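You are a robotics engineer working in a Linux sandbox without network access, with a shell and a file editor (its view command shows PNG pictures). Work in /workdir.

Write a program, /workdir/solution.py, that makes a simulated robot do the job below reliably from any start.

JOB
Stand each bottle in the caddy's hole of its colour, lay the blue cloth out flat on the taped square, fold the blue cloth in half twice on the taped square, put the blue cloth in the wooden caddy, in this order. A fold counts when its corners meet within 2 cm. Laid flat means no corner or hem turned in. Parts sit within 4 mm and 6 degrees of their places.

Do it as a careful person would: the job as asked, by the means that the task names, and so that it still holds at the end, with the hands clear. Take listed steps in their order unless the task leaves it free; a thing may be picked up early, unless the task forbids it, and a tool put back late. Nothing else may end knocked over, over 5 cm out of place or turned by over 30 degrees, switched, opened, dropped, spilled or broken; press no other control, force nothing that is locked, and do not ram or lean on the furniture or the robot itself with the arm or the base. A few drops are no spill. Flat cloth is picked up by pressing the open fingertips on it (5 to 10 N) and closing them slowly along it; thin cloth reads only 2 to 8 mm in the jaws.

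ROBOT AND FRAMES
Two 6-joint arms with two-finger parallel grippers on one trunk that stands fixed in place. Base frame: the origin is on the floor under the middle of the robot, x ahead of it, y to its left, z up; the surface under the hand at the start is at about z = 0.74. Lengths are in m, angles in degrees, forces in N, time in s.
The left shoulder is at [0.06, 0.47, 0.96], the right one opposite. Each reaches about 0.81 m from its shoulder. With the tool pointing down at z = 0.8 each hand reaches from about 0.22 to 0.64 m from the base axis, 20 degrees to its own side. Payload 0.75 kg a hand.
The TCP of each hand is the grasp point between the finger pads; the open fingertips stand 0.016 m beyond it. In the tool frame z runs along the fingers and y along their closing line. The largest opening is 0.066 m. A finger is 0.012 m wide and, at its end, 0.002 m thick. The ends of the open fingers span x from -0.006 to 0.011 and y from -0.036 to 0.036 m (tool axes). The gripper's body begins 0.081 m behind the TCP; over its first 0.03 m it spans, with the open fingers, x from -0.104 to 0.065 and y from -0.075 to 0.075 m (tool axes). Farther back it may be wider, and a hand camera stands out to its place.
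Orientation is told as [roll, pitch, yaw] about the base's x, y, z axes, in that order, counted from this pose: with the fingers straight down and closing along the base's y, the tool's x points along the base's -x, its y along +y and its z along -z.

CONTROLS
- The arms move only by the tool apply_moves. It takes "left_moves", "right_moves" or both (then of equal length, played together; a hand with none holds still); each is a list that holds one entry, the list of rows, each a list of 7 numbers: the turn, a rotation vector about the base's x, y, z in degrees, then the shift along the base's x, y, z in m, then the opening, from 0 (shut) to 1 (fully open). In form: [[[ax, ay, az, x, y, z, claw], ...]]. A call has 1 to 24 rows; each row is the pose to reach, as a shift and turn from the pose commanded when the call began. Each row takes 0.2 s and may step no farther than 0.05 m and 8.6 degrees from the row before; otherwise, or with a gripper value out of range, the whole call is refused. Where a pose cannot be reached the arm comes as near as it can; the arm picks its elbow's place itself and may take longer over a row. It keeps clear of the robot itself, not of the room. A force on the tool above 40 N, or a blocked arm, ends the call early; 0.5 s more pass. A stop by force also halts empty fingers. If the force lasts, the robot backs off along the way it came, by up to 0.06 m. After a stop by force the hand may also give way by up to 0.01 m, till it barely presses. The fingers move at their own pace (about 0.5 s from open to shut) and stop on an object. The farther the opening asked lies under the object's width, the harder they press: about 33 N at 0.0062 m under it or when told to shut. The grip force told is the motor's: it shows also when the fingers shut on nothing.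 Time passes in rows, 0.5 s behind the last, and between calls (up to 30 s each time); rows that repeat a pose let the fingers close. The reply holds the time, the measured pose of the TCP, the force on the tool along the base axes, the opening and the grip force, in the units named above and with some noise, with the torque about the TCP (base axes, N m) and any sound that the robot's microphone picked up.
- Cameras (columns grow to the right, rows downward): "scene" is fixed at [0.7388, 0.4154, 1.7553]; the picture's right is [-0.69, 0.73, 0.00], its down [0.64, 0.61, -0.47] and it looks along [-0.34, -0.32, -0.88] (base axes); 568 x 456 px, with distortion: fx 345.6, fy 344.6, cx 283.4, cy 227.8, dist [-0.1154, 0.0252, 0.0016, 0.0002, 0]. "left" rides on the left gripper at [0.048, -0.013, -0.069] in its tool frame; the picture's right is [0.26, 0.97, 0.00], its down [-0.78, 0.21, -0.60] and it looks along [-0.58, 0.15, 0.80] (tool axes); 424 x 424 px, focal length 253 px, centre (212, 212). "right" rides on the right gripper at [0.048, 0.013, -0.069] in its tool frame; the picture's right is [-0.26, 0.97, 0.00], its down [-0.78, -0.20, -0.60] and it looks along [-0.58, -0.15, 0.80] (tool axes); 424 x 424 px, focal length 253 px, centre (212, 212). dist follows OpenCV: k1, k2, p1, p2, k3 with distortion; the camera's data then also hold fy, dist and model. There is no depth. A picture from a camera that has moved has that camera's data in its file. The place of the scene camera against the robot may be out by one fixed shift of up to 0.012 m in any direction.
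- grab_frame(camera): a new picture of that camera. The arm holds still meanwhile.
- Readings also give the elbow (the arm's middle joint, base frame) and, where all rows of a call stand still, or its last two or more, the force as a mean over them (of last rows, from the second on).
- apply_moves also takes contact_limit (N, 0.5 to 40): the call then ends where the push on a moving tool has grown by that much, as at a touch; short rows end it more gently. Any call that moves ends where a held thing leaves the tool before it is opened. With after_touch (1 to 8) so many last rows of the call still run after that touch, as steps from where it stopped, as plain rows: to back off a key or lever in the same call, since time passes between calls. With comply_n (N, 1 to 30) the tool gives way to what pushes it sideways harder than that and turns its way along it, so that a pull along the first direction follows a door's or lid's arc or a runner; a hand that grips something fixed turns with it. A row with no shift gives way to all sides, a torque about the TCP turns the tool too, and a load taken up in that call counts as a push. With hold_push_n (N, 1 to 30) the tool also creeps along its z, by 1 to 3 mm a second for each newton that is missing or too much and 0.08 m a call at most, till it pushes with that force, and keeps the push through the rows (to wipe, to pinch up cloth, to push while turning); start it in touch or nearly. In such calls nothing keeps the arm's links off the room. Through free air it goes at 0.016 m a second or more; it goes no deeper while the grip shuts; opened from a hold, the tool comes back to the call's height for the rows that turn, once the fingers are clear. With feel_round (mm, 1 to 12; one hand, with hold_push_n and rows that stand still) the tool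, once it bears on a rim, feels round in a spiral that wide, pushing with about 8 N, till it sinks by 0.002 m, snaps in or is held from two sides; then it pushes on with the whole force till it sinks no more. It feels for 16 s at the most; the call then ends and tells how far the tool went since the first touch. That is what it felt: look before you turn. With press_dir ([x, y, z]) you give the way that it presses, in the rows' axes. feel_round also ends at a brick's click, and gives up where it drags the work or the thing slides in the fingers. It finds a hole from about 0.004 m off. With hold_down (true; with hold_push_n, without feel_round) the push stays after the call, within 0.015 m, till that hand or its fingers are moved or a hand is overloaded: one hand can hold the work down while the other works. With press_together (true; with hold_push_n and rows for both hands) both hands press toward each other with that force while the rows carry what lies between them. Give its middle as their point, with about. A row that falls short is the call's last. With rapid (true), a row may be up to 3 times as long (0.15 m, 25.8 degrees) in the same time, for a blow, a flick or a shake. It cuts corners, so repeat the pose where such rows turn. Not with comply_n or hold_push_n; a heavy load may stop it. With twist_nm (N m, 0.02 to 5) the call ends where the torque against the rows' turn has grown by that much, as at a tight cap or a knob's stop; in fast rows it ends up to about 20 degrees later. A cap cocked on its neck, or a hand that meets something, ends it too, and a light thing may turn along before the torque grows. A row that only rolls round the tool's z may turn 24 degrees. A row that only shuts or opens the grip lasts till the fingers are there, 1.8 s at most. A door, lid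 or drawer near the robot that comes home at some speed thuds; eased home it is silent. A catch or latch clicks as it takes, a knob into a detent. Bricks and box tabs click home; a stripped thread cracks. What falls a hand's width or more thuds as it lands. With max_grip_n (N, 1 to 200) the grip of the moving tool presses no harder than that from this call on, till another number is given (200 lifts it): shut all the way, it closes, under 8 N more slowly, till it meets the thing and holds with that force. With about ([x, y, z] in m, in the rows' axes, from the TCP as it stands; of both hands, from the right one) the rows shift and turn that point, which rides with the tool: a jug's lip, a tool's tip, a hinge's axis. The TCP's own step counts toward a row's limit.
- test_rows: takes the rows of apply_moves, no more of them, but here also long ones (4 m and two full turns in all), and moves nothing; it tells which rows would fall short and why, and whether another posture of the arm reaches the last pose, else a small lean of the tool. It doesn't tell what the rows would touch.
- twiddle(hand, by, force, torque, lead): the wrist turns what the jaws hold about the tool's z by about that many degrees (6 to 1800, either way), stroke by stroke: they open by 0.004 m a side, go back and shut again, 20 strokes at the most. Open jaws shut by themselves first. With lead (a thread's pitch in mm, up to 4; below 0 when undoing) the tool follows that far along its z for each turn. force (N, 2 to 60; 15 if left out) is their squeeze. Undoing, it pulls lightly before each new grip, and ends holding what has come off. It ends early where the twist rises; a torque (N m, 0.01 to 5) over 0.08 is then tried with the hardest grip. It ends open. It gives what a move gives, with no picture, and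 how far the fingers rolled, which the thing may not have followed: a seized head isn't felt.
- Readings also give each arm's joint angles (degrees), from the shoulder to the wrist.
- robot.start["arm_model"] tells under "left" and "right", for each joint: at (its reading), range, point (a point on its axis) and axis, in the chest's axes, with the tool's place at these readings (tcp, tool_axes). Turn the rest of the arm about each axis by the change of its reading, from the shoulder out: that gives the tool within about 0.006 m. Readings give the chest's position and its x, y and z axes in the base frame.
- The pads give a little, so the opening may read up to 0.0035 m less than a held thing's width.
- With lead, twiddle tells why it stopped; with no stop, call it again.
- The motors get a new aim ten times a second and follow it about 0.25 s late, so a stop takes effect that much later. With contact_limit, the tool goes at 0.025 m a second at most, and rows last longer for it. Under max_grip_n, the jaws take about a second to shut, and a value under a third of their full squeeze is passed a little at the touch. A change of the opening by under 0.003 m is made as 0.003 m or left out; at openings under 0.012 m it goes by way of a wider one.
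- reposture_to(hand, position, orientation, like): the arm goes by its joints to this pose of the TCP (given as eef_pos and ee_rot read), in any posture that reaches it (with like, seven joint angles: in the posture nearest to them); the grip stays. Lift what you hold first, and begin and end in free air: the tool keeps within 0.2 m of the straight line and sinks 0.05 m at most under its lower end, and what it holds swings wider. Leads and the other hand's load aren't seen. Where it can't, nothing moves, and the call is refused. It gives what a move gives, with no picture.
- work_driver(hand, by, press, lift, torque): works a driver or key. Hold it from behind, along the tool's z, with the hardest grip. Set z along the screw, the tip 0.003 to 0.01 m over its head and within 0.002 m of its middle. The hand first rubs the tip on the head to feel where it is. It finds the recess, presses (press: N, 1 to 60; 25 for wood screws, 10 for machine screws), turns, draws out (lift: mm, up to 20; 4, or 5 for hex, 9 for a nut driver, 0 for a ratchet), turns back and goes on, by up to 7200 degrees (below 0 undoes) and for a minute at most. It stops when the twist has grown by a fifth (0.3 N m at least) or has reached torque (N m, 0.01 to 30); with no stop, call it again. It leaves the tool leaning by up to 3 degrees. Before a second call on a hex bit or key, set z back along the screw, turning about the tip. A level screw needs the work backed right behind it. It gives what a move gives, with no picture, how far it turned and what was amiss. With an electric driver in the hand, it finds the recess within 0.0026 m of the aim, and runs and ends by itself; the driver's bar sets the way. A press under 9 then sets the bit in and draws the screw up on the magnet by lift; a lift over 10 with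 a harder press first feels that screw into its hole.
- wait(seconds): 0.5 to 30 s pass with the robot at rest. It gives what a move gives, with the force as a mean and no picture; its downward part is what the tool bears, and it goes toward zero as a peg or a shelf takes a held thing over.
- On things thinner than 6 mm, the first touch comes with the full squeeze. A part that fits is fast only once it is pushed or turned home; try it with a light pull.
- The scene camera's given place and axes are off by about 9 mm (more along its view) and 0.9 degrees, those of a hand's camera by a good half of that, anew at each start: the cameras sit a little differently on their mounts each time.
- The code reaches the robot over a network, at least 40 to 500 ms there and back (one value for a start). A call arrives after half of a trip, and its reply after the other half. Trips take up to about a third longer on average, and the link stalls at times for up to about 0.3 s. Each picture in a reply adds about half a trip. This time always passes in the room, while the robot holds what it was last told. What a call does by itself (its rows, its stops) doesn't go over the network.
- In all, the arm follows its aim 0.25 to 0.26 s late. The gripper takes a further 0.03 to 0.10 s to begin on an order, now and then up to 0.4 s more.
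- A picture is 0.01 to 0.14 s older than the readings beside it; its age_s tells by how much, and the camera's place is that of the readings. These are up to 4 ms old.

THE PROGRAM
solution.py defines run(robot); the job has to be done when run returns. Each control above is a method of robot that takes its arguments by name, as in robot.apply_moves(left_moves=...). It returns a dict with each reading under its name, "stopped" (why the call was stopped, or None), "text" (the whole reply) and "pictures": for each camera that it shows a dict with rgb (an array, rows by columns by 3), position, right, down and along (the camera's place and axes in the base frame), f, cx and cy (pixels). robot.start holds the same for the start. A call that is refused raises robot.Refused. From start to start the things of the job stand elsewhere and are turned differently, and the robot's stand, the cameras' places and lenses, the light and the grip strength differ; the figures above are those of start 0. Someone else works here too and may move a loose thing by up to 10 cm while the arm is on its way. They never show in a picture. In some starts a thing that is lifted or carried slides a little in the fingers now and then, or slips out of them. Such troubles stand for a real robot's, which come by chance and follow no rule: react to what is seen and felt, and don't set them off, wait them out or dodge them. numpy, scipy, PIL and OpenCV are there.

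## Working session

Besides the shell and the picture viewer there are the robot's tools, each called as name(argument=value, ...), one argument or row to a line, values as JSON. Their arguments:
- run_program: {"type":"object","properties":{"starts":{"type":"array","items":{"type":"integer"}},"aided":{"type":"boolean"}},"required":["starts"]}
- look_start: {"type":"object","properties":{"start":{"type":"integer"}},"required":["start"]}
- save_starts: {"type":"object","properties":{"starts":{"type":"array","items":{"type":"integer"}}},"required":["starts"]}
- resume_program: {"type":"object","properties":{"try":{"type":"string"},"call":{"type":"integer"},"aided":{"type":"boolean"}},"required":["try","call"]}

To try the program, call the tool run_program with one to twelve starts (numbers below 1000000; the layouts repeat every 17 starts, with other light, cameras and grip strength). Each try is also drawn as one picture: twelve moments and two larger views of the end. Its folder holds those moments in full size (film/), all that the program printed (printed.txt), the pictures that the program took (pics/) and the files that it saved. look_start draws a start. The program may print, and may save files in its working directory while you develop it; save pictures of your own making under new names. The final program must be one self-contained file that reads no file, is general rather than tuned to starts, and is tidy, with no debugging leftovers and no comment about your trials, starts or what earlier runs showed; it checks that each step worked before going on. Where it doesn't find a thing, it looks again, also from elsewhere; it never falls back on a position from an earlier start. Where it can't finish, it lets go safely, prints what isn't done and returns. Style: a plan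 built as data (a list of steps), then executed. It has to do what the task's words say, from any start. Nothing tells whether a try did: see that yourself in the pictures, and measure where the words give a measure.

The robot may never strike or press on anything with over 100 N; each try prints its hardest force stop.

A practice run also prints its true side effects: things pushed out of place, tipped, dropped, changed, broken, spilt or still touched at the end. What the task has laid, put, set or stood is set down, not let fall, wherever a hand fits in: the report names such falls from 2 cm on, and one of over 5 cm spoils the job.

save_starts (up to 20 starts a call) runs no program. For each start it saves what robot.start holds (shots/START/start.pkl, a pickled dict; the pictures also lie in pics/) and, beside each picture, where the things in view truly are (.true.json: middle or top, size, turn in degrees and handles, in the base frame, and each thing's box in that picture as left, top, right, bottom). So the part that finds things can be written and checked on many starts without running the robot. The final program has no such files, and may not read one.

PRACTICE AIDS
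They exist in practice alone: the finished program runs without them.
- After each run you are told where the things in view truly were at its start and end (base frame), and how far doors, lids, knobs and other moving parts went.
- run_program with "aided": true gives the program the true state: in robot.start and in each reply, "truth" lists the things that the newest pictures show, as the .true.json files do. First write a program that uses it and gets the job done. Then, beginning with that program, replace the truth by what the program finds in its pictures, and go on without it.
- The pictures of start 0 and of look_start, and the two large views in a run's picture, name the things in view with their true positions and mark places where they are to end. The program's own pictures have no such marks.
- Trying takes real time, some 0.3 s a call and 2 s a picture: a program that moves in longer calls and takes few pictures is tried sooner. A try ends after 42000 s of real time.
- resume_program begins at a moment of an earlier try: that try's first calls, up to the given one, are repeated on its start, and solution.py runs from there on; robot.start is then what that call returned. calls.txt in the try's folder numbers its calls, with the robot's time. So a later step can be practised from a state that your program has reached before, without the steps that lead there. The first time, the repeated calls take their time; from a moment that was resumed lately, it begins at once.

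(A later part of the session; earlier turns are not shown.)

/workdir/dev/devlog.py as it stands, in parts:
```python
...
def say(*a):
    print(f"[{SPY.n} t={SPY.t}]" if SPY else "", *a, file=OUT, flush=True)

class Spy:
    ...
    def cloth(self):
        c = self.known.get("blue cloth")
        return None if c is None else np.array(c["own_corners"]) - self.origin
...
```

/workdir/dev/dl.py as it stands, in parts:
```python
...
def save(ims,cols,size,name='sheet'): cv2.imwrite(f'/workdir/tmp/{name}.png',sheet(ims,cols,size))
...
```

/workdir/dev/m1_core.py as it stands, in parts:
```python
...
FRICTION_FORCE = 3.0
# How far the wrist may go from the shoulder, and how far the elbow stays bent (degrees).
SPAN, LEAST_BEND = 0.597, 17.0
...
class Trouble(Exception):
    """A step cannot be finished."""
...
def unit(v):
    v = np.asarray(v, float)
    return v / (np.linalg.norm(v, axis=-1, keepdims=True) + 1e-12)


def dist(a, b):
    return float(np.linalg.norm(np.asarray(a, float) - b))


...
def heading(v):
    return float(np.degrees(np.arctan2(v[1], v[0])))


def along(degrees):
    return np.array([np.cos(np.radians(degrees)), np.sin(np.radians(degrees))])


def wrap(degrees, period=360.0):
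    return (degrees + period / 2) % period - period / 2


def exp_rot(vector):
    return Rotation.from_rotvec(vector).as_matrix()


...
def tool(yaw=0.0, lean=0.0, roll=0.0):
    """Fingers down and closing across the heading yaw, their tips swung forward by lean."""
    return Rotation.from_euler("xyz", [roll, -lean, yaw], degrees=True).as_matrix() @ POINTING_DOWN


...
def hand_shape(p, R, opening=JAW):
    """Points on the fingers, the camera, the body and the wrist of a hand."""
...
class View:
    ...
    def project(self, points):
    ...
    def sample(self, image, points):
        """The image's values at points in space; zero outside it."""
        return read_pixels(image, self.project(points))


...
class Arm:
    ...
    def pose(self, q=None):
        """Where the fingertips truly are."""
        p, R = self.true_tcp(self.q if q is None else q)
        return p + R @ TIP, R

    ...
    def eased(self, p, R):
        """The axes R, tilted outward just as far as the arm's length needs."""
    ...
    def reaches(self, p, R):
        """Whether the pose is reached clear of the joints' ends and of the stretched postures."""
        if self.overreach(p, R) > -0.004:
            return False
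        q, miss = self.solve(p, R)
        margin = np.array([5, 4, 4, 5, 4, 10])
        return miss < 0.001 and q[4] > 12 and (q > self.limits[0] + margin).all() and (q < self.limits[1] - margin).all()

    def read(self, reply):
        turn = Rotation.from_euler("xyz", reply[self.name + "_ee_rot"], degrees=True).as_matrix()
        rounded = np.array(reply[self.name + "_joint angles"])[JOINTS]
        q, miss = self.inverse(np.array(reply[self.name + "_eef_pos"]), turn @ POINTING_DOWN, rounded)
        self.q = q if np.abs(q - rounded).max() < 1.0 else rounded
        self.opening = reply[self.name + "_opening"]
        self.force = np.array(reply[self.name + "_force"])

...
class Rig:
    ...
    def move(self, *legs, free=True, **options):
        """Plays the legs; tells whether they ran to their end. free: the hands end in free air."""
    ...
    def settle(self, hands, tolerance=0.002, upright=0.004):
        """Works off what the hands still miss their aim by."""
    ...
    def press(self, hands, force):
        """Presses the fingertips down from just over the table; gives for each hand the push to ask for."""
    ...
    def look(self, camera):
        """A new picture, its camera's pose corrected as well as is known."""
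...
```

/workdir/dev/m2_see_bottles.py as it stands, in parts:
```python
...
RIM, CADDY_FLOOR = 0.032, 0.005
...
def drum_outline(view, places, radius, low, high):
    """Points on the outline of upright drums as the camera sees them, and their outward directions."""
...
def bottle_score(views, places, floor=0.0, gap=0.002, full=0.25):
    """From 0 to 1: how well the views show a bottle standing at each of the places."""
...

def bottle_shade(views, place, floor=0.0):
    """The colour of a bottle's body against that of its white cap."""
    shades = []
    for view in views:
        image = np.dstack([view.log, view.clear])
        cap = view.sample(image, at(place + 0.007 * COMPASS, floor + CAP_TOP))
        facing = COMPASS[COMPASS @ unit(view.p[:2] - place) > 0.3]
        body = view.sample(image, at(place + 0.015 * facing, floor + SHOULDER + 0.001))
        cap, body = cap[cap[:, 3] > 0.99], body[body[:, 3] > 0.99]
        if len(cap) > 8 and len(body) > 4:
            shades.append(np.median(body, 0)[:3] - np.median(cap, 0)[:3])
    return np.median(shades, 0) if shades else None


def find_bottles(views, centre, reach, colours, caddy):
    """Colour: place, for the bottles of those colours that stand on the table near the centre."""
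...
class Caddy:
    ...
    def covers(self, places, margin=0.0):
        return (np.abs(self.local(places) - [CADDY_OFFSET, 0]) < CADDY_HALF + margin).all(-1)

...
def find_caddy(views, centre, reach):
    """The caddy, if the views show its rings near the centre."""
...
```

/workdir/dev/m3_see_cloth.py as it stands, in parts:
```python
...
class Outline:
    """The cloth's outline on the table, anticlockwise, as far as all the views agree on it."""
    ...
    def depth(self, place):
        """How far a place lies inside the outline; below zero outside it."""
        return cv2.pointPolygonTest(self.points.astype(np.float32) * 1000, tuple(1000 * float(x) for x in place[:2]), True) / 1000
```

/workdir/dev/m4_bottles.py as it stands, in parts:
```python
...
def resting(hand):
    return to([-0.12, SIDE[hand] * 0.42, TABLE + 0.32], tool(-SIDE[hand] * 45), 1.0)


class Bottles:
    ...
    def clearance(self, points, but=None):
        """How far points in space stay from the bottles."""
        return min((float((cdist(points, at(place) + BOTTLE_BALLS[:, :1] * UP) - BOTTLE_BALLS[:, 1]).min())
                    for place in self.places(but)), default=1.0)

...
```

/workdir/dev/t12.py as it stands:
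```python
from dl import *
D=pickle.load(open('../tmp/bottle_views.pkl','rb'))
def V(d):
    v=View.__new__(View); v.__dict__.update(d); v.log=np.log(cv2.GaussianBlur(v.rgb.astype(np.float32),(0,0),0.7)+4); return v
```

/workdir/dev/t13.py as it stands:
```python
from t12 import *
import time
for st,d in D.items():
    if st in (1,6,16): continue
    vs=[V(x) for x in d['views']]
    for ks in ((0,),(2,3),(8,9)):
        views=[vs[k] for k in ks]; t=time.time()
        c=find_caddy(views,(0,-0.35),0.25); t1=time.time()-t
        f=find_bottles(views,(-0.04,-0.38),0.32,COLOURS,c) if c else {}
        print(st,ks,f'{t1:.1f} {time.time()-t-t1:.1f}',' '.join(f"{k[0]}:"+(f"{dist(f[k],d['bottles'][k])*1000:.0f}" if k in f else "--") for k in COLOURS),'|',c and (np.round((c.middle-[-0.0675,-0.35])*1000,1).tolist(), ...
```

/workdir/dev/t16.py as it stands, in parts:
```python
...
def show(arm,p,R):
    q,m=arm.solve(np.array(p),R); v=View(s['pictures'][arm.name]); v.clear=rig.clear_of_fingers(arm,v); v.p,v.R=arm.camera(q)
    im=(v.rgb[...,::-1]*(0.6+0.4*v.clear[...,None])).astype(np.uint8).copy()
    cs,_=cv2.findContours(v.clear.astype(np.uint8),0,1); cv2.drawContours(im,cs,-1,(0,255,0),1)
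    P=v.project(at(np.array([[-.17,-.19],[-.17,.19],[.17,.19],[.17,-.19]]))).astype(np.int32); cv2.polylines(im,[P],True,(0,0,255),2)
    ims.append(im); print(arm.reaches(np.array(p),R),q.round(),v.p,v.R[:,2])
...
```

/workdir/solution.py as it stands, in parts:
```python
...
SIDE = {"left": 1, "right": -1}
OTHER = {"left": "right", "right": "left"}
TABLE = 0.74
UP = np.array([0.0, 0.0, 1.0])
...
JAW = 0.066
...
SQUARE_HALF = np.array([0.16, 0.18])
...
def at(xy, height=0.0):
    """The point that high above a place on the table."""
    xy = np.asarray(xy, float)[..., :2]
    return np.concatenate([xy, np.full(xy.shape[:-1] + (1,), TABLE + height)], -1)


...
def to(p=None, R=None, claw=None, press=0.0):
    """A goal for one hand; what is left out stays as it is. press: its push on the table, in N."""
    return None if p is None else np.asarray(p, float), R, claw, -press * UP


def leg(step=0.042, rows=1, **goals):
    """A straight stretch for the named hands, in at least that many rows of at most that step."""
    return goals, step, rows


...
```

```bash
cd /workdir/dev; python3 - <<'E'
s=open('m2_see_bottles.py').read()
s=s.replace('''        if len(cap) > 8 and len(body) > 4:
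''','''        if len(cap) > 8 and len(body) > 4 and is_white(np.median(cap, 0)[:3], view):
''')
s=s.replace('''def bottle_shade(views''','''def is_white(shade, view):
    red, green, blue = shade - view.grey
    return min(red, green, blue) > 0.1 and ((red + green) / 2 - blue < 0.1 or shade[2] > np.log(240))


def bottle_shade(views''')
open('m2_see_bottles.py','w').write(s)
E
python3 t13.py | cut -d'|' -f1 | awk '{printf "%s; ",$0} END {print ""}'
cat > m5_cloth.py <<'E'
# ---------------------------------------------------------------- handling the cloth

CLOTH = 0.265
TUNE = dict(bite=0.03, tip_bite=0.035, inset=0.016, press=7.0, roll=2.0, rows=6, drop=0.005, wipe=0.0, fold_wipe=0.0, fold_drop=0.008,
            shoulder=True, stretch_from=0.24, fold2_shift=0.0)
HOVER, HANG = 0.09, 0.37
AHEAD = np.array([1.0, 0.0])


def overlooking(hand):
    return to([-0.08, SIDE[hand] * 0.21, TABLE + 0.35], tool(-SIDE[hand] * 90, 10), 1.0)


class Pinch:
    """A way to take the cloth's edge: one fingertip on the table beside it, the other bite inside it."""

    def __init__(self, arm, edge, outward, bite, sense, lean):
        self.arm, self.hand, self.edge, self.outward, self.bite = arm, arm.name, edge, outward, bite
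        self.sense, self.lean, self.opening = sense, lean, min(JAW, bite + 0.02)
        self.yaw = heading(outward) - 90 * sense
        self.R = exp_rot(np.cross(UP, [*outward, 0]) * np.radians(TUNE["roll"])) @ tool(self.yaw, lean)
        self.vertex = None

    @property
    def place(self):
        return self.edge + self.outward * (self.opening / 2 - self.bite)

    @cached_property
    def shape(self):
        return hand_shape(at(self.place), self.R, self.opening)

    @property
    def awkwardness(self):
        return abs(self.lean) / 20 + max(0.0, abs(wrap(self.yaw - self.arm.facing(self.place))) - 100) / 40

    def facing(self, way, lean=0.0):
        """The hand's axes with the held edge turned to lead the given way."""
        return tool(heading(way) - 90 * self.sense, lean)


class Cloth:
    """Both hands' work on the cloth."""

    def __init__(self, rig, bottles):
        self.rig, self.bottles, self.arms = rig, bottles, rig.arms
        self.chance = np.random.default_rng(0)

    # Looking.

    def survey(self):
        self.rig.move(leg(**{hand: overlooking(hand) for hand in HANDS}), leg(rows=2, left=to(), right=to()))
        outline = Outline([self.rig.look(hand) for hand in HANDS])
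        report_cloth(outline)  #dev
        return outline

    def aim_anew(self, pinch):
        """Corrects a pinch by a look from close above; gives whether the cloth's edge is still there."""
        near = Outline([self.rig.look(pinch.hand)], pinch.place, 0.16)
        if not near.found:
            return False
        if pinch.vertex is not None:
            same = [v for v in near.vertices if dist(v.place, pinch.vertex.place) < 0.018 and v.outward @ pinch.vertex.outward > 0.8]
            if same:
                shift = min((v.place - pinch.vertex.place for v in same), key=np.linalg.norm)
                pinch.edge = pinch.edge + shift
                say("   vertex shift", pinch.hand, np.round(shift * 1000, 1))  #dev
                return True
        steps = np.arange(0.025, -0.025, -0.001)
        inside = [step for step in steps if near.depth(pinch.edge + step * pinch.outward) > 0]
        say("   edge shift", pinch.hand, inside[:1])  #dev
        if not inside or inside[0] == steps[0]:
            return False
        pinch.edge = pinch.edge + inside[0] * pinch.outward
        return True

    # Pinching.

    def pinches(self, hand, edge, outward, bite, senses=(1, -1), vertex=None):
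        """The pinches at an edge that the arm can make clear of the caddy and its bottles."""
        found = []
        for sense, lean in product(senses, (0, 8, 16, 24, 32, -8, -16)):
            pinch = Pinch(self.arms[hand], edge, outward, bite, sense, lean)
            pinch.vertex = vertex
            if all(pinch.arm.reaches(at(pinch.place, height), pinch.R) for height in (0, 0.04)) and self.is_clear(pinch.shape):
                found.append(pinch)
        return found

    def is_clear(self, shape):
        low = shape[shape[:, 2] < TABLE + RIM + 0.008]
        return self.bottles.clearance(shape) > 0.012 and not self.bottles.caddy.covers(low[:, :2], 0.008).any()

    def holds(self, hand):
        return self.arms[hand].opening > 0.0004

    def take(self, *pinches, look=True):
        """Presses the open fingertips down, shuts them slowly and lifts a little; gives whether all hold."""
        rig, hands = self.rig, [pinch.hand for pinch in pinches]

        def at_height(height):
            return {pinch.hand: to(at(pinch.place, height), pinch.R, pinch.opening / JAW) for pinch in pinches}

        rig.move(leg(**{pinch.hand: to(at(pinch.place, HOVER), pinch.R, 1.0) for pinch in pinches}), leg(**{h: to() for h in hands}))
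        if look and not all([self.aim_anew(pinch) for pinch in pinches]):
            return False
        rig.move(leg(0.03, **at_height(0.02)), leg(0.01, **at_height(0.008)))
        rig.settle(hands, 0.003)
        rig.move(leg(**at_height(0.001)), free=False)
        push = rig.press(hands, TUNE["press"])
        for pinch in pinches:
            pinch.start = pinch.arm.pose()[0][:2]
            rig.look(pinch.hand, "down")  #dev
        rig.move(leg(rows=TUNE["rows"], **{h: to(claw=0.0, press=push[h] + 1) for h in hands}),
                 leg(rows=2, **{h: to(press=push[h]) for h in hands}), free=False, max_grip_n=200)
        for pinch in pinches:
            pinch.grip = pinch.arm.pose()[0][:2]
            say("   shut", pinch.hand, "lean", pinch.lean, "off", np.round((pinch.start - pinch.place) * 1000, 1), "slid out", round((pinch.grip - pinch.start) @ pinch.outward * 1000, 1), "F", pinch.arm.force)  #dev
        rig.move(leg(0.012, rows=2, **{pinch.hand: to(at(pinch.grip, 0.025)) for pinch in pinches}))
        for pinch in pinches:  #dev
            rig.look(pinch.hand, "up"); report_hold(pinch)  #dev
        return all(self.holds(hand) for hand in hands)

    def release(self, hands, way, wipe=0.0, opening=0.046):
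        """Opens the hands with their trailing fingers at rest, strokes on by wipe, and lifts them off."""
        ends = {h: self.arms[h].aim[0] + np.r_[way, 0] * opening / 2 for h in hands}
        self.rig.move(leg(rows=3, **{h: to(ends[h], claw=opening / JAW) for h in hands}),
                      leg(0.012, rows=2, **{h: to(ends[h] + np.r_[way, 0] * wipe) for h in hands}),
                      leg(0.025, **{h: to(ends[h] + np.r_[way, 0] * wipe + HOVER * UP) for h in hands}), free=False)

    def put_down(self, *hands):
        """Sets down whatever the hands hold, where they are."""
        self.rig.move(leg(0.03, **{h: to(at(self.arms[h].aim[0], 0.015)) for h in hands}), free=False)
        self.release(hands, np.zeros(2))

    # Bringing it to the square.

    def fetch(self):
        """Takes the heap by its middle and lays it on the square."""
        rig, arm = self.rig, self.arms["left"]
        heap = Outline([rig.look("scene")], (0.05, 0.1), 0.5)
        if not heap.found:
            raise Trouble("the blue cloth is not to be seen")
        for height in (0.22, 0.14):
            yaw = arm.facing(heap.centre)
            rig.move(leg(left=to(at(heap.centre, height), tool(yaw), 1.0), right=resting("right")), leg(left=to()))
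            heap = Outline([rig.look("left")], heap.centre, 0.2)
            if not heap.found:
                return
        R = arm.eased(at(heap.centre, 0.03), tool(yaw))
        rig.move(leg(0.03, left=to(at(heap.centre, 0.03), R)), leg(0.012, left=to(at(heap.centre, 0.004))),
                 leg(rows=4, left=to(claw=0.0, press=2.0)), leg(rows=2, left=to(press=2.0)), free=False, max_grip_n=200)
        rig.move(leg(0.03, left=to(at(heap.centre, 0.28))), leg(left=to(at((-0.1, -0.05), 0.25), tool(-45))),
                 leg(0.035, left=to(at((0.03, 0.05), 0.05))), leg(0.03, left=to(at((0.07, 0.08), 0.025))))
        self.release(["left"], np.zeros(2))

    # Opening it up.

    def trail(self, pinch):
        """Lets the cloth hang from one hand and draws it out across the square; the other hand then looks."""
        hand, other, side = pinch.hand, OTHER[pinch.hand], SIDE[pinch.hand]
        start, end = np.array([-0.19, -0.15 * side]), np.array([0.11, 0.17 * side])
        way = unit(end - start)
        R = tool(heading(way) - 90 * side)
        self.rig.move(leg(**{hand: to(at((pinch.grip + start) / 2, 0.25)), other: resting(other)}),
                      leg(**{hand: to(at(start, HANG), R)}), leg(rows=3, **{hand: to()}),
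                      leg(0.035, **{hand: to(at(end - 0.11 * way, 0.04))}),
                      leg(0.03, **{hand: to(at(end, 0.02)), other: overlooking(other)}), leg(**{hand: to()}))
        outline = Outline([self.rig.look(other, "trail")]) if self.holds(hand) else None
        report_hold(pinch)  #dev
        return outline

    def tip_pinches(self, hand, vertex):
        """The pinches at a pointed place, each with how little it is liked."""
        found = []
        for turn in (0, -25, 25):
            outward = along(heading(vertex.outward) + turn)
            for pinch in self.pinches(hand, vertex.place, outward, TUNE["tip_bite"], vertex=vertex):
                found.append((pinch.awkwardness + abs(turn) / 25 + 1.5 * (pinch.sense != SIDE[hand]), pinch))
        return found

    def first_hold(self, outline):
        options = [(min(vertex.unlike_corner, 6.0) + cost / 2 + self.chance.random(), pinch)
                   for vertex in sorted(outline.vertices, key=lambda v: v.unlike_corner)[:5]
                   for hand in HANDS for cost, pinch in self.tip_pinches(hand, vertex)]
        return min(options, key=lambda option: option[0], default=(0, None))[1]

    def second_hold(self, holder, outline):
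        """Where the free hand takes the trailing cloth, and how long the trail is."""
        p, R = holder.pose()
        length = np.linalg.norm(outline.points - p[:2], axis=1).max()
        options = []
        for vertex in outline.vertices:
            span = dist(vertex.place, p[:2])
            if length > 0.315 and TUNE["shoulder"]:
                dislike = 30 * max(0.0, span - 0.29) + 100 * max(0.0, 0.23 - span) + min(vertex.unlike_corner, 4.0) / 2
            else:
                dislike = 60 * (length - span) + min(vertex.unlike_corner, 4.0) / 2
            if dislike < 6:
                options += [(dislike + cost / 3, pinch) for cost, pinch in self.tip_pinches(OTHER[holder.name], vertex)
                            if cdist(pinch.shape, hand_shape(p, R)).min() > 0.035]
        return min(options, key=lambda option: option[0], default=(0, None))[1], length

    def open_up(self, outline):
        """Passes the cloth from hand to hand by its lowest tip till both hold it far apart, and lays it out."""
        held = self.first_hold(outline)
        if held is None:
            return self.fetch()
        say("OPEN UP", held.hand, np.round(held.edge, 3), round(held.vertex.unlike_corner, 1))  #dev
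        self.rig.move(leg(**{OTHER[held.hand]: resting(OTHER[held.hand])}))
        if not self.take(held):
            return self.put_down(held.hand)
        for _ in range(4):
            outline = self.trail(held)
            second, length = self.second_hold(held.arm, outline) if outline and outline.found else (None, 0)
            say("TRAIL", round(length, 3), second and (np.round(second.edge, 3), round(dist(second.edge, held.arm.pose()[0][:2]), 3), round(second.vertex.angle), round(second.vertex.unlike_corner, 1)))  #dev
            if second is None:
                return self.put_down(held.hand)
            if not self.take(second):
                return self.put_down(*HANDS)
            if length > TUNE["stretch_from"]:
                return self.lay({held.hand: held, second.hand: second}, by_hem=False)
            self.release([held.hand], np.zeros(2))
            held = second
        self.put_down(held.hand)

    def lay(self, pinches, by_hem):
        """Lets the cloth hang taut between both hands and draws it out on the square."""
        rig = self.rig
        grips = {h: self.arms[h].pose()[0][:2] for h in HANDS}
        width = dist(*grips.values())
        way = AHEAD * (np.sign(pinches["left"].outward[0]) if by_hem else 1)
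        axes = {h: pinches[h].facing(way, 16) if by_hem else tool(0) for h in HANDS}

        def pair(advance, height):
            return {h: to(at(advance * way + [0, SIDE[h] * width / 2], height), axes[h]) for h in HANDS}

        middle = np.mean(list(grips.values()), 0)
        rig.move(leg(0.035, **{h: to(at(grips[h] - 0.03 * (grips[h] - middle), 0.14)) for h in HANDS}),
                 leg(**pair(-0.12, 0.3)), leg(**pair(-0.21, 0.28)))
        for _ in range(8):
            before = width
            width += 0.02
            rig.move(leg(rows=2, **pair(-0.21, 0.28)), free=False)
            reached = dist(*(self.arms[h].pose()[0] for h in HANDS))
            say("   stretch", round(width, 3), round(reached, 3), [self.arms[h].force.tolist() for h in HANDS], [self.arms[h].opening for h in HANDS])  #dev
            if reached < before - 0.002 or width > 0.36:
                break
        width = reached - 0.002
        rig.look("scene", "hang"); rig.look("left", "hangl"); [report_hold(pinches[h]) for h in HANDS]  #dev
        end = CLOTH / 2 - TUNE["bite"] + (0.012 if way[0] < 0 else -0.012) if by_hem else 0.11
        rig.move(leg(rows=2, **pair(-0.21, 0.28)), leg(0.03, **pair(end - 0.07, 0.04)), leg(0.02, **pair(end - 0.01, 0.015)),
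                 leg(0.01, **pair(end, TUNE["drop"])), free=False)
        show(rig, "laid"); [rig.look(h, "laid") for h in HANDS]  #dev
        self.release(HANDS, way if by_hem else np.zeros(2), TUNE["wipe"] if by_hem else 0.0)

    def hem_pinches(self, right, left, outward):
        """The best two pinches for the hem between two corners, with how little they are liked; or None."""
        options = []
        for hand, corner, other in (("left", left, right), ("right", right, left)):
            inward = unit(other.place - corner.place)
            sense = 1 if wrap(heading(outward) - heading(inward)) > 0 else -1
            options.append(self.pinches(hand, corner.place + TUNE["inset"] * inward, outward, TUNE["bite"], [sense], corner))
        pairs = [(sum(abs(pinch.lean - 16) / 30 for pinch in pair), pair) for pair in product(*options)
                 if cdist(pair[0].shape, pair[1].shape).min() > 0.045]
        return min(pairs, key=lambda option: option[0], default=None)

    def spread(self, outline):
        """Takes the cloth by the ends of one hem and lays it out; gives whether there was such a hem to take."""
        options = []
        for doubt, first, second in outline.hems():
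            outward = along(heading(second.place - first.place) - 90)
            right, left = sorted((first, second), key=lambda vertex: vertex.place[1])
            best = self.hem_pinches(right, left, outward) if abs(outward[0]) > 0.2 else None
            say("  hem", round(doubt, 1), np.round(first.place, 3), np.round(second.place, 3), best and (round(best[0], 1), [p.lean for p in best[1]]))  #dev
            if best:
                options.append((doubt + best[0] + self.chance.random(), best[1]))
        if not options:
            return False
        pair = min(options, key=lambda option: option[0])[1]
        say("SPREAD", [np.round(p.edge, 3) for p in pair])  #dev
        if self.take(*pair):
            self.lay({pinch.hand: pinch for pinch in pair}, by_hem=True)
        else:
            self.put_down(*HANDS)
        return True

    def lay_flat(self):
        spreads = 0
        for _ in range(TUNE.get("rounds", 12)):
            outline = self.survey()
            if not outline.found or np.abs(outline.centre).max() > SQUARE_HALF.min():
                self.fetch()
            elif outline.lies_flat() and outline.is_on_square():
                return
            elif spreads < 3 and self.spread(outline):
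                spreads += 1
            else:
                spreads = 0
                self.open_up(outline)
        raise Trouble("the cloth does not come to lie flat")

    # Folding.

    def turn_over(self, pinches, targets):
        """Carries held edges in an arc to lie on the targets, and lets go."""
        way = -unit(sum(pinch.outward for pinch in pinches))
        ends = {}
        for pinch, target in zip(pinches, targets):
            dragged = pinch.opening / 2 + (pinch.grip - pinch.start) @ pinch.outward
            ends[pinch.hand] = target + pinch.outward * (dragged + pinch.bite)
        rise = np.mean([dist(pinch.grip, ends[pinch.hand]) for pinch in pinches]) / 2
        stations = ((0.2, 0.52 * rise), (0.5, 0.9 * rise), (0.8, 0.52 * rise), (0.97, 0.022))
        self.rig.move(*(leg(0.025, **{p.hand: to(at(p.grip + share * (ends[p.hand] - p.grip), height)) for p in pinches})
                        for share, height in stations))
        [self.rig.look(p.hand, "over") for p in pinches]; say("   corners", cloth_mm())  #dev
        self.rig.move(leg(0.01, **{p.hand: to(at(ends[p.hand], TUNE["fold_drop"])) for p in pinches}), free=False)
        show(self.rig, "set"); [self.rig.look(p.hand, "set") for p in pinches]; say("   corners", cloth_mm())  #dev
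        self.release([pinch.hand for pinch in pinches], way, TUNE["fold_wipe"])

    def fold_once(self):
        near_right, far_right, far_left, near_left = self.survey().four_corners()
        best = self.hem_pinches(far_right, far_left, along(heading(far_left.place - far_right.place) - 90))
        if best is None:
            raise Trouble("the far corners are out of reach")
        if not self.take(*best[1]):
            self.put_down(*HANDS)
            return
        inward = TUNE["inset"] * unit(near_right.place - near_left.place)
        self.turn_over(best[1], (near_left.place + inward, near_right.place - inward))

    def fold_twice(self):
        near_right, far_right, far_left, near_left = self.survey().four_corners()
        share = 0.5 - TUNE["fold2_shift"]
        edge, target = (near.place + share * (far.place - near.place) for near, far in ((near_left, far_left), (near_right, far_right)))
        pinch = min(self.pinches("left", edge, unit(edge - target), TUNE["bite"], [1]), key=lambda option: option.awkwardness)
        self.rig.move(leg(right=resting("right")))
        if not self.take(pinch):
            self.put_down("left")
            return
        self.turn_over([pinch], [target])

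    def stow(self):
        near_right, far_right, far_left, near_left = self.survey().four_corners()
        caddy, edge = self.bottles.caddy, (near_left.place + far_left.place) / 2
        outward = along(heading(far_left.place - near_left.place) + 90)
        pinch = min(self.pinches("right", edge, outward, TUNE["bite"], [1]), key=lambda option: option.awkwardness)
        self.rig.move(leg(left=resting("left")))
        if not self.take(pinch):
            self.put_down("right")
            return
        way = along(caddy.yaw + 90)
        R, end = pinch.facing(way, -5), caddy.tray + way * (CLOTH / 4 - pinch.bite + 0.005)
        self.rig.move(leg(0.03, right=to(at(pinch.grip + [0.05, -0.04], 0.13))),
                      leg(0.03, right=to(at((caddy.tray[0] + 0.03, -0.15), 0.19), R)),
                      leg(0.03, right=to(at(end - 0.15 * way, 0.19))), leg(rows=3, right=to()))
        self.rig.look("scene", "hang"); say("   corners", cloth_mm())  #dev
        self.rig.move(leg(0.02, right=to(at(end - 0.14 * way, CADDY_FLOOR + 0.125))),
                      leg(0.02, right=to(at(end - 0.02 * way, CADDY_FLOOR + 0.025))),
                      leg(0.01, right=to(at(end, CADDY_FLOOR + 0.008))), free=False)
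        self.release(["right"], way, opening=0.036)
E
cat >> m3_see_cloth.py <<'E'

    def hems(self):
        """(doubt, corner, corner) for the pairs of vertices that may be the two ends of one hem, anticlockwise."""
        found = []
        for first, second in permutations(self.vertices, 2):
            chord = second.place - first.place
            aims = [abs(wrap(heading(first.ways[1]) - heading(chord))), abs(wrap(heading(second.ways[0]) - heading(-chord)))]
            short = max(0.0, 0.255 - np.linalg.norm(chord)) + 2 * max(0.0, np.linalg.norm(chord) - 0.275)
            flaws = sorted(min(vertex.unlike_corner, 5.0) for vertex in (first, second))
            doubt = sum(aims) / 15 + short / 0.012 + flaws[0] + flaws[1] / 2
            if doubt < 7.5:
                found.append((doubt, first, second))
        return found

    def four_corners(self):
        """The near right, far right, far left and near left vertex."""
        if len(self.vertices) < 4:
            raise Trouble("the cloth shows no four corners")
        return [max(self.vertices, key=lambda vertex: vertex.place @ along(angle)) for angle in (225, 315, 45, 135)]

    def box(self):
        """The sides of the smallest rectangle around the outline, its heading, and how far its corners lie off the cloth."""
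        rectangle = cv2.minAreaRect(self.points.astype(np.float32) * 1000)
        gaps = [-self.depth(corner) for corner in cv2.boxPoints(rectangle) / 1000]
        return np.sort(rectangle[1]) / 1000, wrap(rectangle[2], 90), np.array(gaps)

    def lies_flat(self):
        sides, _, gaps = self.box()
        return sides[0] > 0.25 and sides[1] < 1.06 * sides[0] and self.area > 0.93 * sides.prod() and gaps.max() < 0.014

    def is_on_square(self):
        return (np.abs(self.points).max(0) < SQUARE_HALF + 0.005).all() and abs(self.box()[1]) < 12
E
```

```text
0 (0,) 0.4 0.6 w:1 v:6 t:3 b:4 ; 0 (2, 3) 0.5 1.2 w:5 v:1 t:4 b:3 ; 0 (8, 9) 0.6 1.2 w:312 v:3 t:1 b:3 ; 2 (0,) 0.2 0.5 w:2 v:3 t:5 b:2 ; 2 (2, 3) 0.5 1.1 w:2 v:1 t:2 b:2 ; 2 (8, 9) 0.5 1.1 w:1 v:3 t:1 b:1 ; 3 (0,) 0.3 0.6 w:1 v:-- t:0 b:1 ; 3 (2, 3) 0.5 1.2 w:2 v:2 t:1 b:2 ; 3 (8, 9) 0.6 1.2 w:1 v:2 t:0 b:2 ; 4 (0,) 0.1 0.5 w:2 v:2 t:-- b:1 ; 4 (2, 3) 0.4 1.1 w:2 v:2 t:2 b:1 ; 4 (8, 9) 0.4 1.2 w:1 v:3 t:1 b:1 ; 5 (0,) 0.4 0.7 w:6 v:6 t:6 b:6 ; 5 (2, 3) 0.7 1.4 w:7 v:7 t:4 b:4 ; 5 (8, 9) 0.7 1.2 w:2 v:1 t:3 b:2 ; 7 (0,) 0.2 0.5 w:3 v:2 t:-- b:2 ; 7 (2, 3) 0.4 1.1 w:1 v:2 t:2 b:1 ; 7 (8, 9) 0.5 1.0 w:1 v:2 t:-- b:1 ; 8 (0,) 0.2 0.6 w:4 v:-- t:5 b:4 ; 8 (2, 3) 0.5 1.2 w:2 v:1 t:3 b:2 ; 8 (8, 9) 0.5 1.1 w:4 v:4 t:2 b:2 ; 9 (0,) 0.2 0.5 w:2 v:1 t:-- b:1 ; 9 (2, 3) 0.4 1.0 w:2 v:2 t:2 b:1 ; 9 (8, 9) 0.6 1.0 w:1 v:1 t:1 b:1 ; 11 (0,) 0.3 0.5 w:341 v:-- t:3 b:3 ; 11 (2, 3) 0.4 1.1 w:1 v:1 t:-- b:1 ; 11 (8, 9) 0.5 1.1 w:319 v:4 t:1 b:1 ; 
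```

```bash
cd /workdir/dev; cat > t18.py <<'E'
from t12 import *
ims=[]
for st,ks in ((0,(8,9)),(11,(0,)),(11,(8,9))):
    d=D[st]; vs=[V(x) for x in d['views']]; views=[vs[k] for k in ks]
    c=find_caddy(views,(0,-0.35),0.25); f=find_bottles(views,(-0.04,-0.38),0.32,COLOURS,c); p=f['white']; print(p,bottle_score(views,p[None]),bottle_shade(views,p))
    for v in views:
        im=v.rgb[...,::-1].copy()
        for q in drum_outline(v,p[None],BOTTLE_RADIUS,0,SHOULDER)[0][0]: cv2.circle(im,tuple(v.project(q).astype(int)),1,(0,0,255))
        cv2.circle(im,tuple(v.project(at(p,CAP_TOP)).astype(int)),3,(0,255,0)); ims.append(im)
        cap=v.sample(v.log,at(p+0.007*COMPASS,CAP_TOP)); print(np.median(cap,0)-v.grey,np.exp(np.median(cap,0)))
    for k in ('teal','black','violet'):
        v=views[0]; cap=v.sample(v.log,at(d['bottles'][k]+0.007*COMPASS,CAP_TOP)); print('   ',k,np.median(cap,0)-v.grey,np.exp(np.median(cap,0)))
save(ims,5,380)
E
python3 t18.py
```

```text
[-0.1145 -0.2272] [0.6629] [-0.0975 -0.0987 -0.0945]
[0.4779 0.459  0.336 ] [249.885  214.9493 169.2693]
[0.1886 0.2016 0.222 ] [182.5377 162.9884 149.8567]
    teal [0.5094 0.6405 0.7287] [257.8804 257.74   250.6644]
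    black [0.4398 0.4481 0.4574] [240.5395 212.6358 191.1097]
    violet [0.0826 0.0692 0.015 ] [168.2783 145.5669 122.7828]
[-0.1949 -0.2031] [0.6536] [-0.0086 -0.009  -0.0076]
[0.2362 0.2441 0.2771] [158.9942 157.8708 149.3686]
    teal [0.3056 0.3311 0.3477] [170.4173 172.2193 160.2996]
    black [0.3369 0.3378 0.3548] [175.8231 173.3763 161.4308]
    violet [-1.1611 -1.1775 -1.1495] [39.3125 38.0955 35.8673]
[-0.195  -0.2257] [0.696] [-0.0453 -0.0431 -0.0346]
[0.261  0.2595 0.2881] [181.1393 178.9124 169.542 ]
[0.2342 0.2395 0.2714] [180.7471 178.9448 169.8409]
    teal [0.3047 0.3011 0.3094] [189.2131 186.526  173.1932]
    black [0.4211 0.422  0.4297] [212.5772 210.4817 195.328 ]
    violet [0.3796 0.3779 0.385 ] [203.9442 201.4147 186.7974]
```

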